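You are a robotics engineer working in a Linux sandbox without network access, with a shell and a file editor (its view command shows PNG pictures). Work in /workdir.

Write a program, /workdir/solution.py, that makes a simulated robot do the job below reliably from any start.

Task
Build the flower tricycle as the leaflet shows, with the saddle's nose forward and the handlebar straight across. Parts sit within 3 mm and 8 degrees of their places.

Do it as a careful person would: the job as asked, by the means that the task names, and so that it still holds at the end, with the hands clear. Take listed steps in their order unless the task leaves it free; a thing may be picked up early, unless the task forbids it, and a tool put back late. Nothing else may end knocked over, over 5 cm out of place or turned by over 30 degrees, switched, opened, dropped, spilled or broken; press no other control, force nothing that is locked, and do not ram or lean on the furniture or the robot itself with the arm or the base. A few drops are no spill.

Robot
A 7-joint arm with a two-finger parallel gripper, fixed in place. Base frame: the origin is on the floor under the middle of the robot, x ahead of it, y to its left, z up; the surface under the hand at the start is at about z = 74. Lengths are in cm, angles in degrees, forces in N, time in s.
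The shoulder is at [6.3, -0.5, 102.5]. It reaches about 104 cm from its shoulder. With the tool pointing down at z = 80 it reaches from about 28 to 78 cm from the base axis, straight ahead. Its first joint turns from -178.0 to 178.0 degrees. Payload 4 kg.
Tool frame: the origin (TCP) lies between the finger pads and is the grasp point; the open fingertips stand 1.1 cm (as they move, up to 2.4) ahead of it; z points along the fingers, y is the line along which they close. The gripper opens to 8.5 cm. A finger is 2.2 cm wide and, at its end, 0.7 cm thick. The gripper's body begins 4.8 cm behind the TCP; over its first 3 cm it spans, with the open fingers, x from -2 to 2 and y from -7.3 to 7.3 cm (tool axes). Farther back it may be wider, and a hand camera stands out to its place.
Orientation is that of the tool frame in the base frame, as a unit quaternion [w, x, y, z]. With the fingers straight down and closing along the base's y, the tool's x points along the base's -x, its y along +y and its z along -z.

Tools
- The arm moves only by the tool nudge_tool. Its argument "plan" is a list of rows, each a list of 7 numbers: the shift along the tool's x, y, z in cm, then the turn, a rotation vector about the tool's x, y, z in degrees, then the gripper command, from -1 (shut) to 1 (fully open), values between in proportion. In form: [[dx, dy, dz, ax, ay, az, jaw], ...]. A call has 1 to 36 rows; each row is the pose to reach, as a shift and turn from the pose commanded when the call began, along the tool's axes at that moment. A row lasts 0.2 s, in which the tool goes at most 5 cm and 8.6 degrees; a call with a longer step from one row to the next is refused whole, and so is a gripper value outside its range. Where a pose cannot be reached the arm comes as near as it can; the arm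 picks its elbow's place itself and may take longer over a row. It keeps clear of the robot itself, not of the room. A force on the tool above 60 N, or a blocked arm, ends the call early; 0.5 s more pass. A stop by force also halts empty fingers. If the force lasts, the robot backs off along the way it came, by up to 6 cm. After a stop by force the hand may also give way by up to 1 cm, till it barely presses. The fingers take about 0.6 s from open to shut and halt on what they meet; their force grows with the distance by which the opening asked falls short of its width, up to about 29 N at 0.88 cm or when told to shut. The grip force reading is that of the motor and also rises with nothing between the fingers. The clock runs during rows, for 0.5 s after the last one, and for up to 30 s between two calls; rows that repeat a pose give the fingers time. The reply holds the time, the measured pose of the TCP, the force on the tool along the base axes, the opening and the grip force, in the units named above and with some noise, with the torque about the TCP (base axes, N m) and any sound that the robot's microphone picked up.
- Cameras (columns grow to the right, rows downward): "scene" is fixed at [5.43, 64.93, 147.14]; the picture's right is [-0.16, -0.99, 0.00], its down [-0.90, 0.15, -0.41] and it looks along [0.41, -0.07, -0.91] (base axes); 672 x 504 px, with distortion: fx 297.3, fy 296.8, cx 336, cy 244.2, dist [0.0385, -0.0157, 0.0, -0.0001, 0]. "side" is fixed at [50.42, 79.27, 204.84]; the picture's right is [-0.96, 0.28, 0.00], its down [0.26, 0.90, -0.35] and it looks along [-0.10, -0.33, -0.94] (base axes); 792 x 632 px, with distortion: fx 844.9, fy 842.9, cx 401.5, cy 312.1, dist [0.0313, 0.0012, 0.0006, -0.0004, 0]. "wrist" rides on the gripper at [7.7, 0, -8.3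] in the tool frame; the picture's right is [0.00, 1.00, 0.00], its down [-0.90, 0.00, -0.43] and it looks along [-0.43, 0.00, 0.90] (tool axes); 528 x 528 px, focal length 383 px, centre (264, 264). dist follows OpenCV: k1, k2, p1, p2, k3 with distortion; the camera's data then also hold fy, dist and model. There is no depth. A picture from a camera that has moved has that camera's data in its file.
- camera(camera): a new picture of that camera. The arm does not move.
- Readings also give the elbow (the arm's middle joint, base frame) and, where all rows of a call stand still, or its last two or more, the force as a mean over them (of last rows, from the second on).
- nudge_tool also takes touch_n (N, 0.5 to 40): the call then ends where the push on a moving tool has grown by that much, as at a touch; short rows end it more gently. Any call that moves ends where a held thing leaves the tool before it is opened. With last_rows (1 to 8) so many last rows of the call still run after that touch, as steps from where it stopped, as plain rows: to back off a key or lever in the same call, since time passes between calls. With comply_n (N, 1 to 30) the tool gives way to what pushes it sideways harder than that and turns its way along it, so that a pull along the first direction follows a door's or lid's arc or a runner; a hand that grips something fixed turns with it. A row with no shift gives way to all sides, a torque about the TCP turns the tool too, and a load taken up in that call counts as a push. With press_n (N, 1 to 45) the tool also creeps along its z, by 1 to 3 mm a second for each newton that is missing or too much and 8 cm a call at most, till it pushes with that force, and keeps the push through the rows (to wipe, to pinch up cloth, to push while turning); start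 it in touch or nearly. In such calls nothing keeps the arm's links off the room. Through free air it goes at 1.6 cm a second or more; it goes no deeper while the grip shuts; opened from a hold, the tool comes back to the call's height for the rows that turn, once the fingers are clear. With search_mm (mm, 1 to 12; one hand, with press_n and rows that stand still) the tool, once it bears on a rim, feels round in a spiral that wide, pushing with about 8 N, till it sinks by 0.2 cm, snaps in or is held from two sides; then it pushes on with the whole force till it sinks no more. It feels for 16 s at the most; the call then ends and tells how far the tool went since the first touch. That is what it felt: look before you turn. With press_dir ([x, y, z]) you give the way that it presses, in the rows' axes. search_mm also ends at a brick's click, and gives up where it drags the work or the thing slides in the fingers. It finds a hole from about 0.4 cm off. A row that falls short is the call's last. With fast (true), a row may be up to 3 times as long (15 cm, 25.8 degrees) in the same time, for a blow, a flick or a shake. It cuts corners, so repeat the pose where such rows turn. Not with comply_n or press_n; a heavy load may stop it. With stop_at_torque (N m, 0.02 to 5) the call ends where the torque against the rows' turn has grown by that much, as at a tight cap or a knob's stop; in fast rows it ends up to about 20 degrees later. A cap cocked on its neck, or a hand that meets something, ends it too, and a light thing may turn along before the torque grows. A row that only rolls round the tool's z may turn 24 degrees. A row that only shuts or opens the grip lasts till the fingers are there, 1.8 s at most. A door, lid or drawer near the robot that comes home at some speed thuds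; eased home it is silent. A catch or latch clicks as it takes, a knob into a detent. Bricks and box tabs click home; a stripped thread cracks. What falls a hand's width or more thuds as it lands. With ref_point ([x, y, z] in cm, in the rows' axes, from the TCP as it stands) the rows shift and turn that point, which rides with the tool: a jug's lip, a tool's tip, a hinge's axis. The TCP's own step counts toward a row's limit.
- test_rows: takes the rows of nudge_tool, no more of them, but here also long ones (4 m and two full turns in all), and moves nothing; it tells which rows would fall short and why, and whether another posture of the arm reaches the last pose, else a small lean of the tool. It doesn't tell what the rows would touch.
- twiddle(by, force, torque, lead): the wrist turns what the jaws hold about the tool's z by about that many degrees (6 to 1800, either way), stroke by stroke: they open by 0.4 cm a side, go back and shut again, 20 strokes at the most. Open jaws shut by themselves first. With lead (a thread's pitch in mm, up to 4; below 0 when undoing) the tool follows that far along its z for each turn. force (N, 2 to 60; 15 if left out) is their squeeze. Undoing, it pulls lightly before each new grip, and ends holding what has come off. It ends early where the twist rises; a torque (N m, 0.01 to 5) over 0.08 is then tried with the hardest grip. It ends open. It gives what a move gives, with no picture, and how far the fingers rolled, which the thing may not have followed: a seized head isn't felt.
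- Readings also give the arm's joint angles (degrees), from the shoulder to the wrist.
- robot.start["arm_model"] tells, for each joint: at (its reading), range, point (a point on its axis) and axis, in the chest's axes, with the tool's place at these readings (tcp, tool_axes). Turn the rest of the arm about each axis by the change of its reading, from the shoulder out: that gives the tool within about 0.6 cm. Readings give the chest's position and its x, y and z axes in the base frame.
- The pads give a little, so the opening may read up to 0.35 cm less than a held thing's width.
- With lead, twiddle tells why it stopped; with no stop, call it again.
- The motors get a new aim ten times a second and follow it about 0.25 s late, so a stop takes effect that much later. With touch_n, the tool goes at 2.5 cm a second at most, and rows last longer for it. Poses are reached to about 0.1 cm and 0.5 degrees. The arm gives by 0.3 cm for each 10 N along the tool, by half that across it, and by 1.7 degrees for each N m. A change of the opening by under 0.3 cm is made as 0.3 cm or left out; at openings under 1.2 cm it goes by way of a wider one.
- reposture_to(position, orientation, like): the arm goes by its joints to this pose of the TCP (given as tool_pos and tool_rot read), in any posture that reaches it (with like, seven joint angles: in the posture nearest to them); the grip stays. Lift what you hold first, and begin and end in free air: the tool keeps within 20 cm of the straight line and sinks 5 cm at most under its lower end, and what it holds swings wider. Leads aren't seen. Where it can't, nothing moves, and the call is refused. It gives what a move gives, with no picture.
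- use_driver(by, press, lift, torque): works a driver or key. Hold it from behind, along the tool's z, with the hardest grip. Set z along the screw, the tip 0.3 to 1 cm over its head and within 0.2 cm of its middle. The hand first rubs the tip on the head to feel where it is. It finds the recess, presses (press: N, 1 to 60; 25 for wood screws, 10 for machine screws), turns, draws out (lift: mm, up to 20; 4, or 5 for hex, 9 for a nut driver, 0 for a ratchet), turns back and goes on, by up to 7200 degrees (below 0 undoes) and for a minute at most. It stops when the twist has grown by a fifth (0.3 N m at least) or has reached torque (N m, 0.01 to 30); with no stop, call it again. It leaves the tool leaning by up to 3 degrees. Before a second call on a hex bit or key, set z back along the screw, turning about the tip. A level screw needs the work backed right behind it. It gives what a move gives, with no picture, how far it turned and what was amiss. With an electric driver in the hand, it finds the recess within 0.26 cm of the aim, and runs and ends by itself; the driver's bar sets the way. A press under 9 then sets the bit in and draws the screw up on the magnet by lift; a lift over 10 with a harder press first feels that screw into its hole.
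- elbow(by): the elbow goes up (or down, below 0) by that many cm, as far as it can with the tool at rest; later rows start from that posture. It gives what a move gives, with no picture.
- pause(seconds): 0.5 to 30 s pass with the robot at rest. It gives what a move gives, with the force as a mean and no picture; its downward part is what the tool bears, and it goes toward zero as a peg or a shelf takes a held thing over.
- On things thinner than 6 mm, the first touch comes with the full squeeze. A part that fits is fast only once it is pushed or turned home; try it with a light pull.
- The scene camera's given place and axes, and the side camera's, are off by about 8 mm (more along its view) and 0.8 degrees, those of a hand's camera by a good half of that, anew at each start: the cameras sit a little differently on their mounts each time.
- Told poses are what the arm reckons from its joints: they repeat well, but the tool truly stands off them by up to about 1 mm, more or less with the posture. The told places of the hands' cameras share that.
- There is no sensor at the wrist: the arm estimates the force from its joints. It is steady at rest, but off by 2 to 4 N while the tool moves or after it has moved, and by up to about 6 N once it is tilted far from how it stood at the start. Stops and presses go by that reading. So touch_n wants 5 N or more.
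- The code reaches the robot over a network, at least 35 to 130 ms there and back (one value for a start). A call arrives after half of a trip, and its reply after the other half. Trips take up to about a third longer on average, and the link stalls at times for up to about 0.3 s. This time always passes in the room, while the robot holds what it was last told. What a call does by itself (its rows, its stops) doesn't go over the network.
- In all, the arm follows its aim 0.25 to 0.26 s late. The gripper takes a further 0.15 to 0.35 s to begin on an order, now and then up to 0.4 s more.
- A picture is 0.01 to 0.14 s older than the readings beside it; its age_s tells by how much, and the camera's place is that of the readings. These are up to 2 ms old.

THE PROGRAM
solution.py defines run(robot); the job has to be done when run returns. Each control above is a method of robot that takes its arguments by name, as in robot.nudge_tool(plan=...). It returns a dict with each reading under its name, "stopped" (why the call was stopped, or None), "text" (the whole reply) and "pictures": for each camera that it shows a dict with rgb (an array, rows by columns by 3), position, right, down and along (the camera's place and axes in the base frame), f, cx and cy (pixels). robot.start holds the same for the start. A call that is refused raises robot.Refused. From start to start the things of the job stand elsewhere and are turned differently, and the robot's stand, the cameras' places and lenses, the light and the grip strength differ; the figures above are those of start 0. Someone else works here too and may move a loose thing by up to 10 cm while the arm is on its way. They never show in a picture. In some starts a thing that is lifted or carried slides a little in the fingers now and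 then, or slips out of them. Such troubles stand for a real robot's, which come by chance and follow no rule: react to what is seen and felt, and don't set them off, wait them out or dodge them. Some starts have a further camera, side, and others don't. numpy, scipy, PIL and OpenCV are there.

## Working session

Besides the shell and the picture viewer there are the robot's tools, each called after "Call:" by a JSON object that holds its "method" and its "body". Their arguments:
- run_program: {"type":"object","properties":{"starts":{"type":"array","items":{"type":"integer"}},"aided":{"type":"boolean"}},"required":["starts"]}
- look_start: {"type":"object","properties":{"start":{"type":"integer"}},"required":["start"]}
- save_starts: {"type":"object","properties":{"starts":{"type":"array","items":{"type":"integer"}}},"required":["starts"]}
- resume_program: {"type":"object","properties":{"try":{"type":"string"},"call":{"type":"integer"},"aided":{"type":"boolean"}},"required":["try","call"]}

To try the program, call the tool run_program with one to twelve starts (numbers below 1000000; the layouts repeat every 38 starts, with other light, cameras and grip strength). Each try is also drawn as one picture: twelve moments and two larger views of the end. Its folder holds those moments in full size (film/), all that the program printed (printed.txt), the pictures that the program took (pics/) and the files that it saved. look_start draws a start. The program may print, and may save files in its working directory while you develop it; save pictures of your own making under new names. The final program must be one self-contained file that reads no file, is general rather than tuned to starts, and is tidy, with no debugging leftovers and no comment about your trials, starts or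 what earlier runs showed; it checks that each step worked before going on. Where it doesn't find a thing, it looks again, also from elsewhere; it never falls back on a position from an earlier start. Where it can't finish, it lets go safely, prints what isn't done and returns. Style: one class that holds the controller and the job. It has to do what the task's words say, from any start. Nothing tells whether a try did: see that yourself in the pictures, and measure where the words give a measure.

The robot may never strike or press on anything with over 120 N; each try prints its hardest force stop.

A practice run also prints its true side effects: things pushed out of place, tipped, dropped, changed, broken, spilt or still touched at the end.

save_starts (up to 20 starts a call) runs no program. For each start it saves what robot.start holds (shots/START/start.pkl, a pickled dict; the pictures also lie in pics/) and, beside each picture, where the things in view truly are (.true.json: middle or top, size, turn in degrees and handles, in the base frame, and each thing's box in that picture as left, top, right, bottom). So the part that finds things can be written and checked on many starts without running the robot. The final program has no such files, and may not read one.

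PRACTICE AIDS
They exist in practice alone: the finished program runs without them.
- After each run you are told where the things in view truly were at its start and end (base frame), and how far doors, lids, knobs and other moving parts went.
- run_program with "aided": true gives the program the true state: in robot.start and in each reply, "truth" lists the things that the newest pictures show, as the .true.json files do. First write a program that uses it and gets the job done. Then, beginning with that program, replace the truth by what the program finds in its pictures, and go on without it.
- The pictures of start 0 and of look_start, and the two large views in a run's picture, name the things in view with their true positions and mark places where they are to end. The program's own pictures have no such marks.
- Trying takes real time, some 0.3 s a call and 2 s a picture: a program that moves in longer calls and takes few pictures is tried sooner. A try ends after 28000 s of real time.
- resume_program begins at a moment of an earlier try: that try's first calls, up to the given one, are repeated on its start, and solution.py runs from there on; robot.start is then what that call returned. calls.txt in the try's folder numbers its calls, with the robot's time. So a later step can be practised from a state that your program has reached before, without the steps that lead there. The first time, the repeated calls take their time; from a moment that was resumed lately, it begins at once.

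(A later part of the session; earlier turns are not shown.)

```bash
cd /workdir; ls runs/027_start92; sh dev/S 027_start92 100 200 | grep -i "linchpin\|nud" | head -30; sh dev/L 027_start92 170 184 200
```

```text
calls.txt
film
film.png
log.txt
marks.pk
pics
printed.txt
solution.py
states.pk
109 nud 9 {'touch_n': 8} [48.92,31.17,83.93] e[0.01,-0.02,0.24] F[0.1,-1.0,2.8] w 1.56 22.5 
113 MOUNTED left linchpin 1 True [-0.1,0.02,0.08,3.64] err [0.09,-0.01,0.06] tilt 4/6
113 PLAN right linchpin to table cost 12.5 w 3.99 15 0 cpu 7
131 PLAN right linchpin to head tube cost 7.4 w 1.58 -8 83 cpu 1
154 nud 10 {'touch_n': 8} [36.71,32.72,89.08] e[-0.02,-0.04,0.16] F[0.8,-2.4,5.8] w 1.56 22.1 
158 PLAN right linchpin to right linchpin cost 1.2 w 1.58 0 1 cpu 8
179 nud 9 {'touch_n': 8} [42.7,46.09,84.18] e[0.04,-0.01,0.5] F[-1.0,0.0,0.8] w 1.6 23.1 stopped in row 9: TOUCH
181 nud 3 {'touch_n': 8} [42.69,46.12,84.16] e[0.03,0.05,0.46] F[-0.3,-1.3,-0.8] w 1.6 23.0 stopped in row 3: TOUCH
185 MOUNTED right linchpin 1 True [-0.03,-0.01,-0.02,1.01] err [0.03,-0.01,-0.45] tilt 1/6
209 nud 11 {'touch_n': 8} [29.77,31.87,84.31] e[-0.03,0.01,0.42] F[-1.2,-0.9,-1.5] w 1.4 20.2 stopped in row 11: TOUCH
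240 nud 9 {'touch_n': 8} [26.77,38.95,81.95] e[0.04,0.02,-0.03] F[-1.5,1.4,-1.3] w 1.96 19.9 
242 nud 13 {'touch_n': 8} [27.98,35.81,81.91] e[-0.06,0.03,-0.07] F[-1.3,0.6,-3.1] w 1.96 19.7 
261 nud 3 {'touch_n': 8} [28.05,35.46,81.99] e[0.01,0.01,0.01] F[-1.1,-0.8,-0.2] w 1.92 23.1 
287 nud 7 {'touch_n': 8} [45.93,38.28,86.36] e[0.02,-0.0,0.31] F[-2.0,-1.1,5.0] w 4.04 14.1 
313 nud 10 {'touch_n': 8} [46.95,36.64,88.52] e[0.01,-0.0,0.27] F[-1.8,-1.5,5.0] w 3.36 14.5 
342 nud 10 {'touch_n': 8} [45.04,40.34,88.57] e[0.01,0.01,0.25] F[-3.5,-0.9,6.5] w 3.4 14.0 
374 nud 10 {'touch_n': 8} [33.89,34.84,88.33] e[-0.0,-0.06,0.26] F[-5.8,-0.2,6.3] w 4.32 21.9 
399 nud 10 {'touch_n': 8} [40.77,36.26,87.37] e[0.02,-0.02,0.34] F[-2.6,-2.4,6.6] w 3.16 21.9 
423 nud 10 {'touch_n': 8} [35.18,33.89,90.47] e[-0.04,0.06,0.18] F[-2.1,0.4,4.9] w 1.24 23.6 
431 MOUNTED left linchpin 2 True [-0.01,-0.01,0.12,0.68] err [-0.04,-0.07,0.1] tilt 1/6
431 MOUNTED right linchpin 2 True [-0.03,-0.08,0.23,3.04] err [0.08,0.02,0.0] tilt 3/6
170 nud 5 [34.98,34.72,93.12] F[0.6,1.1,-2.6] w 1.6 22.8 
170 LOW 16 16 16 16 14 14 13 14 14 14 14 14 cpu 0.0
171 glance
172 nud 15 [42.77,46.01,93.11] F[0.9,0.0,1.6] w 1.6 22.7 
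173 locate frame 1 moved [-0.06,0.11,0.0,-0.04,0.01,-0.14] err [0.01,0.05,0.0] tilt 0/0
173 grip pin [-0.01,-0.02,-0.0,1.11,-0.6,-0.03] err [-0.03,0.03,-0.14] tilt 1/3
174 nud 3 [42.61,46.14,90.99] F[0.3,-1.5,-0.5] w 1.6 23.2 
175 locate frame 2 moved [-0.01,0.01,-0.0,-0.06,-0.06,0.01] err [-0.0,0.06,0.0] tilt 0/0
175 grip pin [-0.0,0.03,-0.0,-0.84,-0.12,-0.0] err [-0.01,0.04,-0.16] tilt 1/2
176 nud 4 [42.65,46.07,85.93] F[0.0,-1.5,0.1] w 1.6 23.0 
177 locate frame 3 moved [-0.0,0.0,0.0,-0.09,-0.04,0.02] err [-0.0,0.06,0.0] tilt 0/0
177 grip pin [-0.0,-0.01,-0.01,0.34,-0.12,0.02] err [0.01,0.07,-0.19] tilt 0/2
178 nud 2 [42.65,46.08,85.95] F[0.1,-1.3,0.0] w 1.6 23.1 
179 nud 9 {'touch_n': 8} [42.7,46.09,84.18] F[-1.0,0.0,0.8] w 1.6 23.1 stopped in row 9: TOUCH
180 locate frame 1 moved [0.01,-0.03,0.0,0.01,0.16,0.15] err [0.0,0.03,0.01] tilt 0/0
180 grip pin [0.02,0.01,0.03,-0.28,-0.1,-0.01] err [0.03,0.0,-0.18] tilt 1/2
181 nud 3 {'touch_n': 8} [42.69,46.12,84.16] F[-0.3,-1.3,-0.8] w 1.6 23.0 stopped in row 3: TOUCH
182 locate frame 1 moved [0.01,-0.01,0.0,-0.02,0.01,0.04] err [0.01,0.02,0.01] tilt 0/0
182 grip pin [-0.0,0.0,0.0,-0.03,0.11,-0.02] err [0.02,0.03,-0.2] tilt 0/3
183 nud 3 [42.7,46.11,84.16] F[-0.2,-1.1,-1.7] w 2.48 0.0 
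184 nud 6 [42.68,45.99,89.15] F[0.8,-1.3,0.0] w 2.48 0.1 
```

```bash
cd /workdir; sh dev/S 027_start77 55 200 | head -30;  sh dev/L 027_start73 268 296 200
```

```text
64 nud 5 [17.43,67.02,87.14] e[-0.0,0.02,0.04] F[-0.2,-0.1,0.8] w 0.45 0.2 stopped in row 5: the held thing left the tool
64 PRINT right rear wheel: the wheel left the fingers
74 EXAMINED wheel [17.43,66.98,79.09] err [0.03,-0.02,-0.01] tilt 90/90 settled True cpu 14
74 PLAN right rear wheel to right rear wheel cost 3.6 w 1.46 0 0 cpu 9
82 LOW 5 6 6 6 6 7 8 10 11 11 11 11 10 10 10 10 cpu 0.0
85 nud 11 [16.65,49.22,93.41] e[0.06,2.05,0.05] F[0.8,-1.0,1.2] w 0.4 0.1 stopped in row 9: the held thing left the tool
85 PRINT right rear wheel: the wheel left the fingers
95 EXAMINED wheel [10.91,53.42,78.24] err [0.01,0.02,-0.06] tilt 118/118 settled False cpu 25
95 PLAN right rear wheel to right rear wheel cost 10.1 w 2.0 13 -32 cpu 3
103 LOW 8 8 8 8 7 7 7 6 7 7 7 7 7 7 6 5 4 4 4 4 4 4 4 4 4 4 4 4 4 4 4 6 7 8 8 8 8 8 8 8 8 6 4 4 4 5 5 cpu 0.0
122 nud 9 {'touch_n': 8} [17.16,48.11,81.56] e[0.03,0.0,-0.01] F[1.4,-0.3,-0.6] w 1.89 23.9 
124 nud 11 {'touch_n': 8} [19.43,49.93,81.49] e[-0.05,-0.04,-0.07] F[-0.5,-1.8,0.7] w 1.89 23.3 
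128 MOUNTED right rear wheel 1 True [0.01,-0.03,-0.03,0.35] err [-0.03,-0.01,-0.01] tilt 90/90
128 PLAN left linchpin to head tube cost 7.3 w 1.58 -8 83 cpu 1
138 LOW 4 4 4 6 6 6 7 7 7 7 6 6 6 6 6 6 6 6 6 6 6 6 6 6 8 10 11 11 13 15 17 18 19 cpu 0.0
151 nud 10 {'touch_n': 8} [35.28,44.48,88.99] e[-0.01,0.0,0.15] F[0.9,-2.0,6.2] w 1.6 25.7 
155 MOUNTED head tube 1 True [0.0,0.0,-0.01,0.61] err [0.09,-0.05,0.04] tilt 1/6
155 PLAN left linchpin to left linchpin cost 1.1 w 1.58 0 1 cpu 5
160 MOUNTED head tube 1 True [-0.05,-0.05,-0.21,2.96] err [0.01,-0.04,-0.16] tilt 3/6
162 MOUNTED head tube 2 True [-0.07,-0.01,-0.13,3.59] err [0.02,0.01,-0.08] tilt 4/6
166 LOW 16 16 16 15 13 12 13 14 14 14 14 14 cpu 0.0
175 nud 9 {'touch_n': 8} [32.72,59.76,83.8] e[0.01,0.03,0.16] F[1.4,-0.6,3.0] w 1.57 28.6 
179 MOUNTED left linchpin 1 True [-0.09,0.02,-0.2,3.35] err [0.02,-0.13,-0.21] tilt 4/6
179 PLAN right linchpin to table cost 7.9 w 1.58 15 15 cpu 6
189 LOW 4 4 4 4 5 5 6 6 6 6 6 6 6 6 6 6 6 6 6 6 6 6 6 4 4 4 4 6 6 cpu 0.0
197 PLAN right linchpin to head tube cost 7.1 w 1.58 -8 82 cpu 1
207 LOW 4 4 4 4 4 4 4 4 4 5 5 5 6 6 6 6 6 8 9 11 11 13 15 17 18 19 cpu 0.0
220 nud 10 {'touch_n': 8} [35.26,44.54,88.97] e[-0.01,0.03,0.13] F[-0.2,-0.8,8.7] w 1.57 27.8 
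224 MOUNTED head tube 1 True [0.0,-0.01,-0.01,0.93] err [0.07,-0.02,0.05] tilt 1/6
224 PLAN right linchpin to right linchpin cost 1.1 w 1.58 1 -1 cpu 5
268 nud 36 [22.99,35.63,91.57] F[-0.5,0.4,-1.4] w 4.04 15.4 
269 nud 1 [23.0,35.63,91.59] F[-1.2,0.1,-1.6] w 4.04 15.0 
270 locate frame 1 moved [-0.0,-0.02,0.02,0.19,-0.06,0.09] err [-0.3,0.09,-0.02] tilt 0/0
270 grip holder [-0.24,-0.02,-0.03,0.28,-0.06,0.1] err [-0.36,0.05,-0.12] tilt 1/0
271 nud 2 [22.87,35.76,91.59] F[-0.7,-0.5,-0.9] w 4.04 16.0 
272 locate frame 2 moved [0.01,-0.01,-0.01,-0.02,-0.0,0.03] err [-0.29,0.08,-0.03] tilt 0/0
272 grip holder [0.0,-0.0,0.0,0.12,0.07,0.02] err [-0.28,0.09,-0.13] tilt 0/0
273 nud 4 [22.87,35.66,86.61] F[-0.2,0.7,-1.5] w 4.04 14.7 
274 locate frame 3 moved [-0.0,-0.0,-0.01,-0.07,-0.02,-0.05] err [-0.3,0.08,-0.04] tilt 0/0
274 grip holder [-0.02,0.0,0.0,0.24,-0.32,-0.24] err [-0.28,0.06,-0.07] tilt 1/1
275 nud 2 [22.87,35.69,86.63] F[-0.2,0.8,-2.6] w 4.04 15.1 
276 nud 7 {'touch_n': 8} [23.0,35.66,85.93] F[0.5,-0.6,1.0] w 4.04 15.3 stopped in row 5: TOUCH
277 locate frame 1 moved [-0.03,0.03,0.01,0.15,0.05,0.03] err [-0.33,0.11,-0.02] tilt 0/0
277 grip holder [0.0,0.01,-0.01,-0.24,-0.06,-0.09] err [-0.31,0.08,-0.06] tilt 1/1
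278 nud 5 {'touch_n': 8} [22.98,35.65,85.95] F[1.8,-1.6,-0.4] w 4.04 15.5 stopped in row 3: TOUCH
279 locate frame 1 moved [-0.02,-0.01,-0.0,-0.02,0.0,-0.04] err [-0.35,0.1,-0.03] tilt 0/0
279 grip holder [0.0,0.0,-0.01,0.0,-0.17,0.03] err [-0.35,0.07,-0.03] tilt 1/1
280 nud 3 [22.91,35.74,87.2] F[-0.8,-1.1,-0.5] w 4.04 15.0 
280 PRINT flower holder: the holder did not go in
280 PLAN flower holder to flower holder cost 0.1 w 4.1 0 1 cpu 0
280 LOW 14 14 14 14 14 cpu 0.0
281 glance
282 nud 8 [22.7,35.77,91.63] F[1.0,0.1,-1.1] w 4.04 15.0 
283 locate frame 1 moved [0.06,-0.03,0.0,0.01,0.1,0.06] err [-0.29,0.07,-0.02] tilt 0/0
283 grip holder [0.01,-0.01,0.02,0.01,0.35,0.38] err [-0.27,0.0,-0.09] tilt 0/1
284 nud 2 [22.88,35.73,91.62] F[0.7,-0.3,-1.9] w 4.04 15.4 
285 locate frame 2 moved [-0.01,-0.01,-0.0,-0.04,-0.03,-0.01] err [-0.31,0.06,-0.03] tilt 0/0
285 grip holder [-0.0,-0.0,0.0,0.05,-0.06,-0.0] err [-0.33,0.05,-0.12] tilt 0/1
286 nud 4 [22.78,35.66,86.58] F[-0.3,0.4,-1.6] w 4.04 15.1 
287 locate frame 3 moved [-0.01,0.03,0.0,0.01,-0.11,-0.03] err [-0.31,0.09,-0.02] tilt 0/0
287 grip holder [-0.01,-0.0,-0.0,0.14,-0.19,-0.17] err [-0.25,0.08,-0.08] tilt 1/0
288 nud 2 [22.77,35.67,86.63] F[1.0,0.8,-1.6] w 4.04 15.0 
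289 nud 7 {'touch_n': 8} [22.99,35.66,85.34] F[0.6,1.4,0.8] w 4.04 15.0 stopped in row 7: TOUCH
290 locate frame 1 moved [-0.06,0.03,-0.01,-0.03,0.02,-0.17] err [-0.27,0.12,-0.03] tilt 0/0
290 grip holder [-0.0,0.02,-0.01,-0.75,-0.14,0.07] err [-0.25,0.1,-0.05] tilt 1/1
291 nud 3 [22.99,35.66,85.34] F[0.1,1.4,0.3] w 5.04 0.0 
292 nud 6 [22.92,35.63,90.33] F[-1.3,0.6,-1.1] w 5.04 0.0 
293 locate frame 1 moved [0.01,-0.04,-0.01,-0.02,-0.08,-0.07] err [-0.26,0.08,-0.04] tilt 0/0
293 MOUNTED flower holder 1 True [0.04,0.02,-0.01,0.69] err [-0.31,0.11,-0.06] tilt 1/0
293 PLAN left rose to left rose cost 2.2 w 3.45 -23 -23 cpu 6
294 nud 2 [22.88,35.65,95.43] F[-1.2,-0.6,-0.2] w 5.04 0.0 
295 rep 0 [41.34,40.88,95.64] F[0.7,-0.2,-1.5] w 5.04 0.0 [49 49 0 49 0 98 0]
296 nud 3 [41.33,40.88,95.64] F[0.6,-0.2,-1.4] w 8.52 0.1 
```

```bash
cd /workdir; ls; ls dev; cat dev/make.sh; cat dev/wrap.py; wc -l dev/{geo,kin,models,palette,vision,plan,job}.py; ls runs | tail -20
```

```text
data
dev
pics
runs
shots
solution.py
start0
L
S
base.py
base2.py
boot.py
cal.py
cal_axle.py
cal_fing.py
cal_fing2.py
cal_frame.py
cal_holder.py
cal_parts.py
cal_strip.py
cal_strip2.py
e1.py
e2.py
ed.py
geo.py
geo_old.py
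job.py
kin.py
lab.py
label.py
label2.py
make.sh
mkframes.py
mkgrips.py
models.py
mont.py
palette.py
plan.py
resume.py
t1.py
t10.py
t11.py
t12.py
t13.py
t14.py
t15.py
t16.py
t17.py
t18.py
t19.py
t2.py
t20.py
t21.py
t22.py
t23.py
t24.py
t25.py
t26.py
t27.py
t28.py
t29.py
t3.py
t30.py
t31.py
t32.py
t33.py
t4.py
t5.py
t6.py
t7.py
t8.py
t8b.py
t9.py
train.py
v.py
vision.py
wrap.py
wrap_r.py
z.py
cd /workdir/dev; cat geo.py kin.py models.py palette.py vision.py plan.py job.py ${1:-wrap.py} > ../solution.py; python3 -m py_compile ../solution.py; rm -rf ../__pycache__; wc -l ../solution.py


# ---------------------------------------------------------------- DEV WRAPPER
import pickle, time, traceback, base64
RESUME = None
DROPS = 0
NAMES = {'tricycle frame':'frame','coiled paper wheel':'wheel','red linchpin':'pin','orange paper rose':'rose','black saddle':'saddle','gold handlebar':'handlebar','blue-headed axle':'axle','woven flower holder':'holder','axle rest':'rest','wheel stand':'rack','leaflet':'leaflet','pin block':'block'}
LOG = open('log.txt', 'w'); STATES = []
PLAIN = ('t','tool_pos','tool_rot','wrist_force','mean force','ft_torque','width','grasp_force','joint angles','elbow',"joints allow a turn about the tool's z of",'chest position','chest axes')
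class Spy:
    drop = None
    def __init__(s, robot): s.r, s.start, s.Refused, s.n, s.t, s.truth, s.last, s.aim = robot, robot.start, robot.Refused, 0, 0, [], robot.start, None
    def __getattr__(s, name):
        def call(**k):
            if s.drop is not None and name == 'nudge_tool':
                P = k['plan']; i = max(0, min(s.drop, len(P) - 3)); s.drop = None
                r = s.r.nudge_tool(plan=P[:i] + [[*p[:6], min(1, p[6] + 0.6)] for p in P[i:i + 4]]); s.n += 1; log('DROP', f2(r['tool_pos']))
                r = dict(s.r.nudge_tool(plan=[[0] * 6 + [P[0][6]]] * 3)); s.n += 1; r['stopped'] = 'drop'; return r
            try: r = getattr(s.r, name)(**k)
            except s.Refused as e: log('REFUSED', name, str(e)[:200]); raise
            s.n += 1; s.t = r.get('t', s.t)
            if name == 'elbow': log('ELBOW', round(k['by'], 1), np.round(s.last['elbow']), '->', np.round(r['elbow']))
            if name == 'camera': s.truth = r.get('truth', []) if k['camera'] == 'wrist' else s.truth
            else:
                s.last = r
                o = {a: np.round(b, 1).tolist() for a, b in k.items() if a not in ('plan', 'position', 'orientation', 'like')}
                e = '' if s.aim is None or name != 'nudge_tool' else 'e' + str(np.round(r['tool_pos'] - s.aim[:3, 3], 2).tolist()).replace(' ', '')
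                log('', name[:3], len(k.get('plan', [])), o or '', str(np.round(r['tool_pos'], 2).tolist()).replace(' ', ''), e, 'F' + str(r['wrist_force']).replace(' ', ''), 'w', r['width'], r['grasp_force'], np.round(r['joint angles']).astype(int) if name[:3] == 'rep' else '', *[l.replace('the force on the tool changed by as much as was asked', 'TOUCH').split('; the commanded')[0] for l in r['text'].split('\n') if l.split(':')[0] not in PLAIN])
            return r
        return call
SPY = None
def log(*a):
    LOG.write(f'{SPY.n} {SPY.t:.0f} ' + ' '.join(map(str, a)) + '\n'); LOG.flush()
def f2(a): return str(np.round(a, 2).tolist()).replace(' ', '')
def err(thing, T=None):
    T = thing.pose if T is None else T; c = apply(T, thing.body.middle); L = [t for t in SPY.truth if NAMES.get(t['name']) == thing.kind]
    if not L: return ''
    t = min(L, key=lambda t: np.linalg.norm(c - t['centre'])); return f"err {f2(c - t['centre'])} tilt {angle(T[:3, 2], Z):.0f}/{t['tilt']}"
def tilt_of(T): return round(angle(T[:3, 2], -Z) * (1 if T[2, 0] >= -0.01 else -1))
class Dev(TricycleBuilder):
    def state(s):
        return dict(n=SPY.n, things=[{k: v for k, v in vars(t).items() if k not in ('body', 'found_in')} for t in s.things], held=next((i for i, t in enumerate(s.things) if t is s.held), None),
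                    slots=[next((i for i, t in enumerate(s.things) if t is sl.part), None) for sl in s.slots], truth=SPY.truth,
                    **{k: v for k, v in vars(s).items() if k not in ('robot', 'kit', 'steps', 'slots', 'parking', 'things', 'held', 'stand', 'tried')})
    def snapshot(s):
        p, w = super().snapshot(); st = s.state(); st['picture'] = {k: v for k, v in p.items() if k != 'rgb'}; st['png'] = cv2.imencode('.png', p['rgb'])[1]
        with open('states.pk', 'ab') as f: pickle.dump(st, f)
        log('PICTURE'); return p, w
    def move(s, *stops, **k):
        SPY.aim = stops[-1]; return super().move(*stops, **k)
    def locate(s, thing, views, *a):
        old = thing.pose; super().locate(thing, views, *a); log('locate', thing.kind, len(views), 'moved', f2(difference(thing.body, thing.pose, old)), err(thing))
    def locate_mounted(s, slot, views):
        r = super().locate_mounted(slot, views); p = slot.part; seat = s.nearest_seat(slot, p.pose)
        log('MOUNTED', slot.name, len(views), r, f2(np.r_[s.frame.pose[:3, :3].T @ (p.pose - seat)[:3, 3], gap(p.pose, seat)[1]]), err(p)); return r
    def measure_grip(s, views):
        p = s.held; old = p.grip; super().measure_grip(views); log('grip', p.kind, f2(difference(p.body, p.grip, old)), err(p, views[-1].tool @ p.grip))
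    def examine(s, part):
        t = time.process_time(); super().examine(part); log('EXAMINED', part.kind, 'LOST' if part.lost else f2(part.pose[:3, 3]) + ' ' + err(part), 'settled', s.settled(part.body, part.pose) is not None, 'cpu %.0f' % (time.process_time() - t))
    def glance(s):
        L = [t for t in s.things if t.lost]; r = super().glance()
        log('glance' if r else 'GLANCE MOVED ' + ' '.join(t.kind for t in s.things if t.lost and not any(t is l for l in L))); return r
    def shove(s, part):
        log('SHOVE', part.kind); super().shove(part)
    def low_way(s, *a):
        t = time.process_time(); p = super().low_way(*a)
        log('LOW', None if p is None else ' '.join('%.0f' % (s.load_at(T)[:, 2].min() - s.table) for T in p), 'cpu %.1f' % (time.process_time() - t))
        if p and DROPS and not getattr(s.held, 'dropped', 0):
            s.held.dropped = 1; rnd = np.random.default_rng(int(1000 * abs(SPY.start['tool_pos'][0])) + SPY.n)
            if rnd.random() < DROPS * (1.5 if s.held.kind == 'wheel' else 0.6): SPY.drop = int(rnd.uniform(0, 1.3) * len(p))
        return p
    def come_to(s, stops):
        if s.held: log('HIGH')
        super().come_to(stops)
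    def advance(s, *a):
        with open('marks.pk', 'ab') as f: pickle.dump(s.state(), f)
        return super().advance(*a)
    def choose(s, slot):
        t = time.process_time(); p = super().choose(slot)
        if p is None: log('PLAN NONE'); return p
        log('PLAN', slot.name, 'to', p.target.slot.name if p.target.slot else 'table', 'cost %.1f' % p.cost, 'w', p.width, tilt_of(p.lying @ p.grasp), tilt_of(p.goal @ p.grasp), 'cpu %.0f' % (time.process_time() - t)); return p
    def survey(s):
        if RESUME:
            st = pickle.loads(base64.b64decode(RESUME)); SPY.n = st['n']
            for k, v in st.items():
                if k not in ('n', 'things', 'held', 'slots', 'truth'): setattr(s, k, v)
            s.things = [SimpleNamespace(body=s.kit[t['kind']], **{'doubtful': t['lost'], 'found_in': None, 'surprises': 0, **t}) for t in st['things']]
            s.held = None if st['held'] is None else s.things[st['held']]
            for sl, i in zip(s.slots, st['slots']): sl.part, sl.checked = None if i is None else s.things[i], True
            return
        super().survey(); log('SURVEY table %.2f' % s.table, f2(s.correction[:3, 3]), *[f'{t.kind}:' + ('LOST' if t.lost else str(np.round(apply(t.pose, t.body.middle), 1)) + '%.0f' % angle(t.pose[:3, 2], Z)) for t in s.things])
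_print = print
def print(*a): log('PRINT', *a); _print(SPY.n, *a)
def run(robot):
    global SPY
    SPY = Spy(robot); np.set_printoptions(suppress=True, linewidth=200)
    if RESUME: SPY.start = pickle.loads(base64.b64decode(START))
    try: Dev(SPY).build()
    except Exception: log(traceback.format_exc()); _print(traceback.format_exc()[-500:])
    log('END cpu %.0f' % time.process_time())
   216 dev/geo.py
   121 dev/kin.py
   249 dev/models.py
    25 dev/palette.py
   315 dev/vision.py
   148 dev/plan.py
  1157 dev/job.py
  2231 total
024_start64
024_start65
025_start63
025_start65
025_start67
025_start68
025_start70
025_start72
026_start51
026_start73
026_start74
026_start75
026_start92
026_start96
027_start101
027_start105
027_start73
027_start76
027_start77
027_start92
```

```bash
cd /workdir; sed -n 1,420p dev/job.py
```

```text
# ---------------------------------------------------------------- the job

OPEN, LET_GO = 8.5, 0.9  # the widest opening; how much the jaws open to let go
BITE, SOFT_BITE = 1.0, 0.6  # how far under a part's width the jaws are sent; paper and wicker bear less
DETOUR, AWKWARD = 2.0, 11.0  # costs: of taking a part anew; of a plan that calls for a look at other ways
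SLACK = 0.11  # how much closer to things the hand may come once it is under way than it was planned to
SHOVES = 5.0, 2.5  # how far a part that can't be gripped may be pushed
HEADROOM = 19.0  # over the table: above the finished tricycle
BY_THE_MAST = 76  # the bearing from which on a raised arm has to bend round the robot's mast
TIPPING = 1.0  # from how high a part is let go where the fingers can't follow it down into a new rest
CARRYING, CANT = 3.5, 21  # how high a held part passes over what is under it; how far a wheel is tilted on its way
STOCK = {'leaflet': 1, 'frame': 1, 'block': 1, 'holder': 1, 'handlebar': 1, 'wheel': 3, 'rack': 1, 'axle': 1, 'rest': 1,
         'rose': 2, 'pin': 2, 'saddle': 1}
# How far a thing may be from where it is expected: three shifts and three turns.
STILL, RESTING, TUMBLED = (0.1, 0.1, 0.03, 1, 1, 2), (1, 1, 0.05, 0.7, 0.7, 15), (1, 1, 1, 12, 12, 15)
GRIPPED, SLIPPED = (0.06, 0.1, 0.06, 3, 2.5, 3), (0.35, 0.1, 0.35, 3, 10, 3)


class Stuck(Exception):
    """A step can't be done in the way that it was tried."""


class Unavailable(Stuck):
    """A part is nowhere to be seen, or can't be got at."""


class TricycleBuilder:
    """Moves the arm, keeps a model of what is on the table, and builds the tricycle."""

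    def __init__(self, robot):
        picture = robot.start['pictures']['wrist']
        self.robot, self.arm, self.kit, self.steps = robot, arm_of(robot.start), make_kit(), make_steps()
        self.parking = make_slot('head tube', None, HEAD, Z, -Z, 2.0)
        self.slots = [*self.steps, self.parking]
        self.note(robot.start)
        self.opening = OPEN
        self.mount = pose(CAMERA_PLACE, self.tool[:3, :3].T @ camera_pose(picture)[:3, :3])
        self.camera_offsets, self.correction = [], np.eye(4)
        self.table, self.table_outline = 74.0, None
        self.table_tone = np.median(table_tones(picture['rgb']), 0)
        self.things, self.held, self.tried, self.spurned, self.doubted = [], None, None, [], []
        self.stand = np.vstack([circle(60) * radius + Z * z for radius, z in STAND])

    # ------------------------------------------------------------ moving

    def note(self, reply, aim=None):
        """Takes over the readings. The hand scatters a little about the pose commanded, which rows count from."""
        self.tool, self.joints = tool_of(reply), np.array(reply['joint angles'])
        self.width, self.squeeze = reply['width'], reply['grasp_force']
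        arrived = aim is not None and not reply['stopped'] and (np.array(gap(aim, self.tool)) < (0.35, 1.5)).all()
        self.aim = between(aim, self.tool, 0.2) if arrived else self.tool
        return reply['stopped']

    def move(self, *stops, pace=3.5, settle=1, **options):
        """Goes through the poses on straight lines, at pace cm a row; tells why it was stopped, if it was."""
        path, last = [], self.aim
        for stop in stops:
            distance, swing = gap(last, stop)
            count = max(1, math.ceil(distance / pace), math.ceil(swing / 7))
            path += [between(last, stop, k / count) for k in range(1, count + 1)]
            last = stop
        path += [last] * settle
        for first in range(0, len(path), 36):
            steps = [inverse(self.aim) @ T for T in path[first:first + 36]]
            rows = [[*map(float, (*step[:3, 3], *turn_of(step))), 2 * self.opening / OPEN - 1] for step in steps]
            stopped = self.note(self.robot.nudge_tool(plan=rows, **options), None if 'press_n' in options else self.aim @ steps[-1])
            if stopped:
                return stopped
        return None

    def glide(self, *stops, pace=3.5):
        """A move through free air, which has to arrive."""
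        stopped = self.move(*stops, pace=pace)
        self.check_held()
        distance, swing = gap(self.tool, stops[-1])
        if distance > 0.6 or swing > 3:
            raise Stuck(f'the hand did not get where it was sent ({stopped})')

    def set_jaws(self, opening):
        self.opening = min(max(opening, 0), OPEN)
        self.move(self.aim, settle=2)

    def clear_view(self):
        """Gets empty fingers out of the camera's way."""
        if not self.held and self.width < OPEN - 0.5:
            self.set_jaws(OPEN)

    def check_held(self):
        if self.held and self.width < self.opening + 0.2:
            part, self.held = self.held, None
            part.pose, part.lost, part.doubtful = self.tool @ part.grip, True, True
            raise Stuck(f'the {part.kind} left the fingers')

    def load_at(self, tool):
        """Points of what the hand holds."""
        return apply(tool @ self.held.grip, self.held.body.cloud[::3]) if self.held else np.zeros((0, 3))

    def raised(self, tool, hanging=0.0):
        """The pose, lifted till the hand and its load pass over everything but the leaflet."""
        lowest = min(height_of(tool, OPEN - SPARE), height_of(tool, 0.0) - hanging, self.load_at(tool)[:, 2].min(initial=np.inf))
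        return self.in_reach(shifted(tool, Z * max(0, self.table + HEADROOM - lowest)))

    def in_reach(self, tool, spare=1.5):
        """The pose, moved on its level as far as the arm needs to hold it."""
        wrist = tool[:3, 3] - self.arm.hand * tool[:3, 2] - self.arm.shoulder
        near, far = np.sqrt(np.maximum(np.square([29, self.arm.upper + self.arm.fore - spare]) - wrist[2] ** 2, 0))
        out = math.hypot(*wrist[:2])
        return shifted(tool, unit(wrist * [1, 1, 0]) * np.clip(np.clip(out, near, far) - out, -7, 7))

    def obstacles(self, *spared):
        clouds = [apply(t.pose, t.body.cloud) for t in self.things
                  if not (t.lost or t is self.held or any(t is other for other in spared))]
        return np.vstack([self.stand, *clouds])

    def is_clear(self, poses, margin, cloud):
        """Whether the hand and its load keep this far from the table and the cloud at each of the poses."""
        boxes, tree = hand_boxes(*[min(self.width, OPEN)] * 2), cKDTree(cloud)
        for T in poses:
            load = self.load_at(T)
            if (min(apply(T, corners_of(boxes))[:, 2].min(), load[:, 2].min(initial=np.inf)) < self.table + margin
                    or room_for(boxes, T, cloud).min() < margin
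                    or tree.query(load, distance_upper_bound=margin + 0.2)[0].min(initial=np.inf) < np.inf):
                return False
        return True

    def lines_clear(self, stops, margin):
        poses = [between(A, B, share) for A, B in zip(stops, stops[1:])
                 for share in np.linspace(0, 1, 2 + int(gap(A, B)[0] / 1.5))]
        return self.is_clear(poses, margin, self.obstacles())

    def swing_clear(self, first, last, cloud):
        """Whether the joints can turn evenly from one posture to the other."""
        shares = np.linspace(0, 1, 3 + int(np.abs(last - first).max() / 5))
        poses = [tool_at(self.arm, first + share * (last - first))[0] for share in shares]
        places = np.array([T[:3, 3] for T in poses])
        bulge = np.linalg.norm(places - places[0] - shares[:, None] * (places[-1] - places[0]), axis=1).max()
        sag = min(places[0, 2], places[-1, 2]) - places[:, 2].min()
        return bulge < 16 and sag < 3.5 and self.is_clear(poses[1:-1], 1.5, cloud)

    def swing_to(self, target, joints):
        x, y, z, w = Rotation.from_matrix(target[:3, :3]).as_quat().tolist()
        reply = self.robot.reposture_to(position=target[:3, 3].tolist(), orientation=[w, x, y, z], like=joints.tolist())
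        stopped = self.note(reply, target)
        self.check_held()
        if gap(self.tool, target)[0] > 1.5:
            raise Stuck(f'the arm stopped on its way ({stopped})')

    def lift_elbow(self):
        """The arm lets its elbow sink while the hand turns; this brings it back up."""
        posture = best_posture(self.arm, [self.aim])
        sunk = tool_at(self.arm, posture[1][0])[1][2] - tool_at(self.arm, self.joints)[1][2] if posture else 0
        if sunk > 3:
            with contextlib.suppress(self.robot.Refused):
                self.note(self.robot.elbow(by=float(sunk)), self.aim)

    def rise(self):
        above = self.raised(self.aim)
        if above[2, 3] > self.tool[2, 3] + 0.5:
            self.move(above, settle=0)
            self.check_held()

    def travel(self, target, joints=None):
        """Takes the hand by the joints to a pose high over the table, by way of higher postures where needed."""
        if joints is None:
            posture = best_posture(self.arm, [target])
            if posture is None:
                raise Stuck('a pose is out of reach')
            joints = posture[1][0]
        self.rise()
        cloud = self.obstacles()
        for route in range(5):
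            now = self.joints
            if gap(self.tool, target)[0] < 0.3 and np.abs(now - joints).max() < 5:
                return
            middle = (now + joints) / 2
            folded = [np.array([bearing(tool_at(self.arm, q)[0][:3, 3] - self.arm.shoulder), 15, 0, 75, q[4] / 2, 75, q[6]])
                      for q in (now, middle, joints)]
            stops = [[], [middle], [middle - [0, 12, 0, 0, 0, 0, 0]], folded[1:2], folded][route]
            if route < 4 and not all(self.swing_clear(a, b, cloud) for a, b in zip([now, *stops], [*stops, joints])):
                continue
            try:
                for stop in stops:
                    self.swing_to(tool_at(self.arm, stop)[0], stop)
                self.swing_to(target, joints)
                return
            except self.robot.Refused:
                self.lift_elbow()
        raise Stuck('the arm found no way to a pose')

    def canted(self, path):
        """The path with a held wheel tilted between its ends, so that it would topple and not roll away if it fell."""
        axes = [(T @ self.held.grip)[:3, 2] for T in path]
        if self.held.kind != 'wheel' or max(abs(axis[2]) for axis in axes) > 0.25:
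            return path
        outward = sum(axis @ unit(T[:3, 3] * [1, 1, 0]) * (math.hypot(*T[:2, 3]) - 48) for axis, T in zip(axes, path))
        tilted = list(path)
        for k in range(1, len(path) - 1):
            cant = (math.copysign(CANT, outward) + angle(axes[k], Z) - 90) * min(3, k, len(path) - 1 - k) / 3
            tilted[k] = self.in_reach(pose(path[k][:3, 3], turn(unit(np.cross(axes[k], Z)) * cant) @ path[k][:3, :3]), 2.5)
        return tilted

    def low_way(self, target, joints):
        """The straight way to a pose, or to over it, no higher than the things under it call for; or None."""
        change, relief = joints - self.joints, relief_of(self.obstacles(), self.table)
        if joints[5] * self.joints[5] < 0 or abs(change[4]) > 100 or any(thing.lost for thing in self.things):
            return None
        shares = np.linspace(0, 1, 3 + int(max(gap(self.tool, target)[0] / 1.5, np.abs(change).max() / 5)))
        plain = [pose(between(self.tool, target, share)[:3, 3], tool_at(self.arm, self.joints + share * change)[0][:3, :3])
                 for share in shares]
        hand, order = points_in(hand_boxes(self.held.width, self.held.width)), np.arange(len(shares))
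        ramps = 1.8 * np.maximum(np.abs(order - order[:, None]) - 1, 0)
        for path in (self.canted(plain), plain):
            clouds = [np.vstack([apply(T, hand) - 2 * Z, self.load_at(T) - CARRYING * Z]) for T in path]
            lifts = np.array([(relief[cells_of(cloud)] - cloud[:, 2]).max() for cloud in clouds])
            lifts[[0, -1]] = np.maximum(lifts[[0, -1]], 0)
            heights = (np.array(path)[:, 2, 3] + lifts - ramps).max(1)
            path = [shifted(T, Z * (height - T[2, 3])) for T, height in zip(path, heights)]
            if max(heights) < self.table + HEADROOM + 14 and all(gap(T, self.in_reach(T, 0.7))[0] < 0.1 for T in path):
                return path
        return None

    # ------------------------------------------------------------ looking

    def snapshot(self):
        picture = self.robot.camera(camera='wrist')['pictures']['wrist']
        if not self.things:
            self.camera_offsets.append(picture['position'] - apply(self.tool, CAMERA_PLACE))
        return picture, self.width

    def view_from(self, picture, width):
        view = view_of(picture, self.table_tone)
        view.told = shifted(view.camera, -np.mean(self.camera_offsets, 0))
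        view.camera, view.tool = view.told @ self.correction, view.told @ inverse(self.mount)
        fingers = finger_shape(min(width, OPEN))
        view.blockers, view.free = [(fingers, view.tool)], cover(view, [(fingers, view.tool)])
        around = [(body, inverse(view.tool) @ T) for body, T in view.blockers + self.others(None)]
        view.in_hand = altered(view, camera=self.mount @ self.correction, blockers=around)
        if self.held:
            view.blockers = view.blockers + [(self.held.body, view.tool @ self.held.grip)]
            view.free = cover(view, view.blockers)
        return view

    def look(self):
        view = self.view_from(*self.snapshot())
        self.tool = view.tool
        return view

    def look_at(self, point, distance, yaw=0, lean=8, slant=0):
        """Brings the camera over a point, looking outward by lean and toward the hand's side by slant."""
        outward = unit(point * [1, 1, 0])
        sight = unit(outward * math.tan(math.radians(lean)) - turn(Z * yaw) @ outward * math.tan(math.radians(slant)) - Z)
        camera = pose(point - distance * sight, axes_from(sight, turn(Z * (yaw - 90)) @ outward) @ turn(-6 * X))
        self.travel(self.raised(camera @ inverse(self.mount)))

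    def sweep(self, radius, lean, shift=0):
        """Takes pictures from high up, turning to both sides till the table ends."""
        first, shots = bearing(self.tool[:3, 3]) + shift, []
        for sense in (1, -1):
            for way in [first + sense * 27 * k for k in range(int(sense < 0), 4) if first + sense * 27 * k < BY_THE_MAST]:
                try:
                    self.look_at(heading(way) * radius + Z * self.table, 56, lean=lean)
                except Stuck:
                    break
                shots.append(self.snapshot())
                if len(table_tones(shots[-1][0]['rgb'][:, ::sense][:, :110])) < 400:
                    break
        return shots

    def measure_table(self, views):
        points = []
        for view in views:
            mask = cv2.morphologyEx(np.uint8(view.colours['table'] > 200), cv2.MORPH_OPEN, np.ones((21, 21)))
            points += [on_level(view, pixel, self.table)[:2]
                       for contour in cv2.findContours(mask, cv2.RETR_EXTERNAL, cv2.CHAIN_APPROX_SIMPLE)[0]
                       if cv2.contourArea(contour) > 4000 for pixel in cv2.convexHull(contour)[:, 0]]
        self.table_outline = cv2.convexHull(np.float32(points))

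    def inside_table(self, point):
        return cv2.pointPolygonTest(self.table_outline, (float(point[0]), float(point[1])), True)

    def others(self, thing):
        return [(t.body, t.pose) for t in self.things if not (t is thing or t is self.held or t.lost)]

    def all_of(self, kind):
        return [thing for thing in self.things if thing.kind == kind]

    @property
    def frame(self):
        return self.all_of('frame')[0]

    def floors_at(self, point):
        """The heights of the level tops that a part near this point may lie on."""
        tops = [(t, height) for kind, height in (('block', BLOCK_TOP), ('frame', BOARD)) for t in self.all_of(kind)]
        return [self.table] + [self.table + height for t, height in tops
                               if (np.abs(apply(inverse(t.pose), point)[:2]) < t.body.corners[:, :2].max(0)).all()]

    def judge(self, body, T, views, spread, others, reaches=(4, 3, 2)):
        """Fits a pose to the views, and rates it by its edges and colours: from 0 to 1, and by how much it explains."""
        found = fit(body, T, views, spread, reaches, others)
        found.view, (found.share, found.colour) = views[-1], likeness(body, found.pose, views[-1], others)
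        found.quality = found.colour * found.agreement * min(1, 0.2 + 1.2 * found.share)
        found.weight = evidence(body, found.pose, views, np.zeros((1, 3)))[0] * (0.3 + found.agreement)
        return found

    def seeds_of(self, thing, view):
        """The pixels at which the view has about enough of the thing's key colours that no known thing accounts for."""
        body, seeds = thing.body, []
        lookalikes = [(altered(b, pieces=[p for p in b.pieces if p.colour != 'walnut']), T) for b, T in self.others(thing)
                      if 'print' in b.keys or set(body.keys) & {p.colour for p in b.pieces}]
        for patch in patches_of(view, body.keys, view.free * cover(view, lookalikes), self.scale_of(view)):
            far = np.linalg.norm(on_level(view, patch.mean(0), self.table) - view.camera[:3, 3])
            size = len(patch) * (far / view.focal) ** 2 / body.key_area
            seeds += [pixel for count in range(1, STOCK[thing.kind] + 1) if 0.25 + 0.7 * (count - 1) < size / count < 5
                      for pixel in middles_of(patch, count)]
        return seeds

    def scale_of(self, view):
        return view.focal / (view.camera[2, 3] - self.table)

    def search(self, thing, view, more_views=(), fallen=False):
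        """The poses in which the view shows something like this thing, best first; more views tell the height.

        A fallen part may lie in none of its usual rests."""
        body, others, found = thing.body, self.others(thing), []
        reach = int(np.clip(body.radius * self.scale_of(view) / 12, 3, 9))
        reaches = reach, (reach + 2) // 2, 2
        for pixel in self.seeds_of(thing, view):
            place = on_level(view, pixel, self.table + 1.5)
            if self.inside_table(place) < (-25 if thing.kind == 'leaflet' else -3):
                continue
            views = [v for v in more_views if v is not view and inside(v, pixels_of(v, place), 0)][-2:] + [view]
            floors = self.floors_at(place) if body.is_part else [self.table]
            rivals = [(self.judge(body, T, views, RESTING, others, reaches), 1.08 if rest is body.rests[0] else 1)
                      for T, rest in match(body, floors, view, pixel, views, 6 if thing.kind == 'leaflet' else 2)]
            if fallen and len(views) > 1 and all(rival.quality < 0.6 for rival, _ in rivals):
                rivals += [(self.judge(body, T, views, TUMBLED, others, reaches), 0.9)
                           for T in match_tumbled(body, self.table, pixel, views)]
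            found += [max(rivals, key=lambda r: r[0].weight * r[1])[0]] if rivals else []
        places = [apply(T, b.middle) for b, T in others if b is body]
        found = [f for f in found if f.quality > 0.22 and (not body.is_part or self.inside_table(f.pose[:3, 3]) > 0.5)
                 and all(np.linalg.norm(apply(f.pose, body.middle) - p) > 0.6 * body.radius for p in places)]
        return sorted(found, key=self.credit, reverse=True)

    def credit(self, found):
        """The quality of a find, less where it is beyond the arm's reach or where nothing could be taken before."""
        place = found.pose[:2, 3]
        beyond = np.linalg.norm(place - self.arm.shoulder[:2]) - 90
        return found.quality * np.clip(1 - beyond / 20, 0.4, 1) * 0.5 ** sum(math.dist(place, p) < 6 for p in self.doubted)

    def set_pose(self, thing, T):
        """Notes where a thing is; what is mounted on it goes along."""
        for slot in self.slots if thing.kind == 'frame' else ():
            if slot.part and slot.part is not self.held:
                slot.part.pose = T @ inverse(thing.pose) @ slot.part.pose
        thing.pose, thing.lost = T, False
        self.orient_rest()

    def orient_rest(self):
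        """The rest's outline is the same from both ends; the axle that lies on it tells which is which."""
        rest, axle = self.all_of('rest')[0], self.all_of('axle')[0]
        if not (rest.lost or axle.lost) and gap(rest.pose, axle.pose)[0] < 3.5 and rest.pose[:3, 0] @ axle.pose[:3, 2] < 0:
            rest.pose = rest.pose @ pose(rotation=180 * Z)

    def find_lost(self, views, kinds=STOCK, fallen=False):
        """Looks in the views for each thing whose place isn't known."""
        for kind in kinds:
            lost = [thing for thing in self.all_of(kind) if thing.lost]
            found = [f for view in views if lost for f in self.search(lost[0], view, views, fallen and lost[0].body.is_part)]
            found.sort(key=self.credit, reverse=True)
            for thing in lost:
                if found:
                    thing.found_in = found[0].view
                    self.set_pose(thing, found[0].pose)
                    place = apply(thing.pose, thing.body.middle)
                    found = [f for f in found
                             if np.linalg.norm(apply(f.pose, thing.body.middle) - place) > 0.8 * thing.body.radius]

    def slot_of(self, thing):
        return next((slot for slot in self.slots if slot.part is thing), None)

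    def keep_track(self, view, *spared):
        """Checks that the loose things in view are still in their places, and finds those that were moved."""
        for thing in self.things:
            if thing.lost or thing is self.held or self.slot_of(thing) or any(thing is other for other in spared):
                continue
            others = self.others(thing)
            if likeness(thing.body, thing.pose, view, others)[0] < (0.25 if thing.kind == 'frame' else 0.6):
                continue
            here = self.judge(thing.body, thing.pose, [view], RESTING, others)
            if here.colour * here.agreement < 0.4:
                found = self.search(thing, view)
                if found and found[0].quality > here.quality + 0.1:
                    self.set_pose(thing, nearest_alike(thing.body, found[0].pose, thing.pose))
                elif here.colour < 0.25:
                    thing.lost = True
        self.find_lost([view])

    def glance(self):
        """Tells from the fixed camera whether all loose things are still in their places, and notes those that aren't."""
        picture = undistorted(self.robot.camera(camera='scene')['pictures']['scene'])
        tones, things = table_tones(picture['rgb']), [t for t in self.things if not (t.lost or t is self.held or self.slot_of(t))]
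        if len(tones) > 100:
            shares = bare_shares(view_of(picture, np.median(tones, 0)), [(t.body, t.pose) for t in things])
            for thing, share in zip(things, shares):
                thing.lost = bool(share > (0.14 if thing.kind == 'frame' else 0.25 if thing.body.radius > 8 else 0.8))
        return not any(thing.lost for thing in things)

    def calibrate(self):
        """Measures how the camera truly sits, from the frame seen from three sides and from the fingers."""
        frame, sightings, strips = self.frame, [], []
        for yaw, opening in ((0, 6.0), (-70, 4.5), (70, 3.2), (-35, 4.5), (35, 4.5), (0, 4.5)):
            try:
                self.look_at(apply(frame.pose, frame.body.middle), 33, yaw, lean=-5)
            except Stuck:
                continue
            self.set_jaws(opening)
            view = self.look()
            strips += find_strips(view.in_hand, opening)
```

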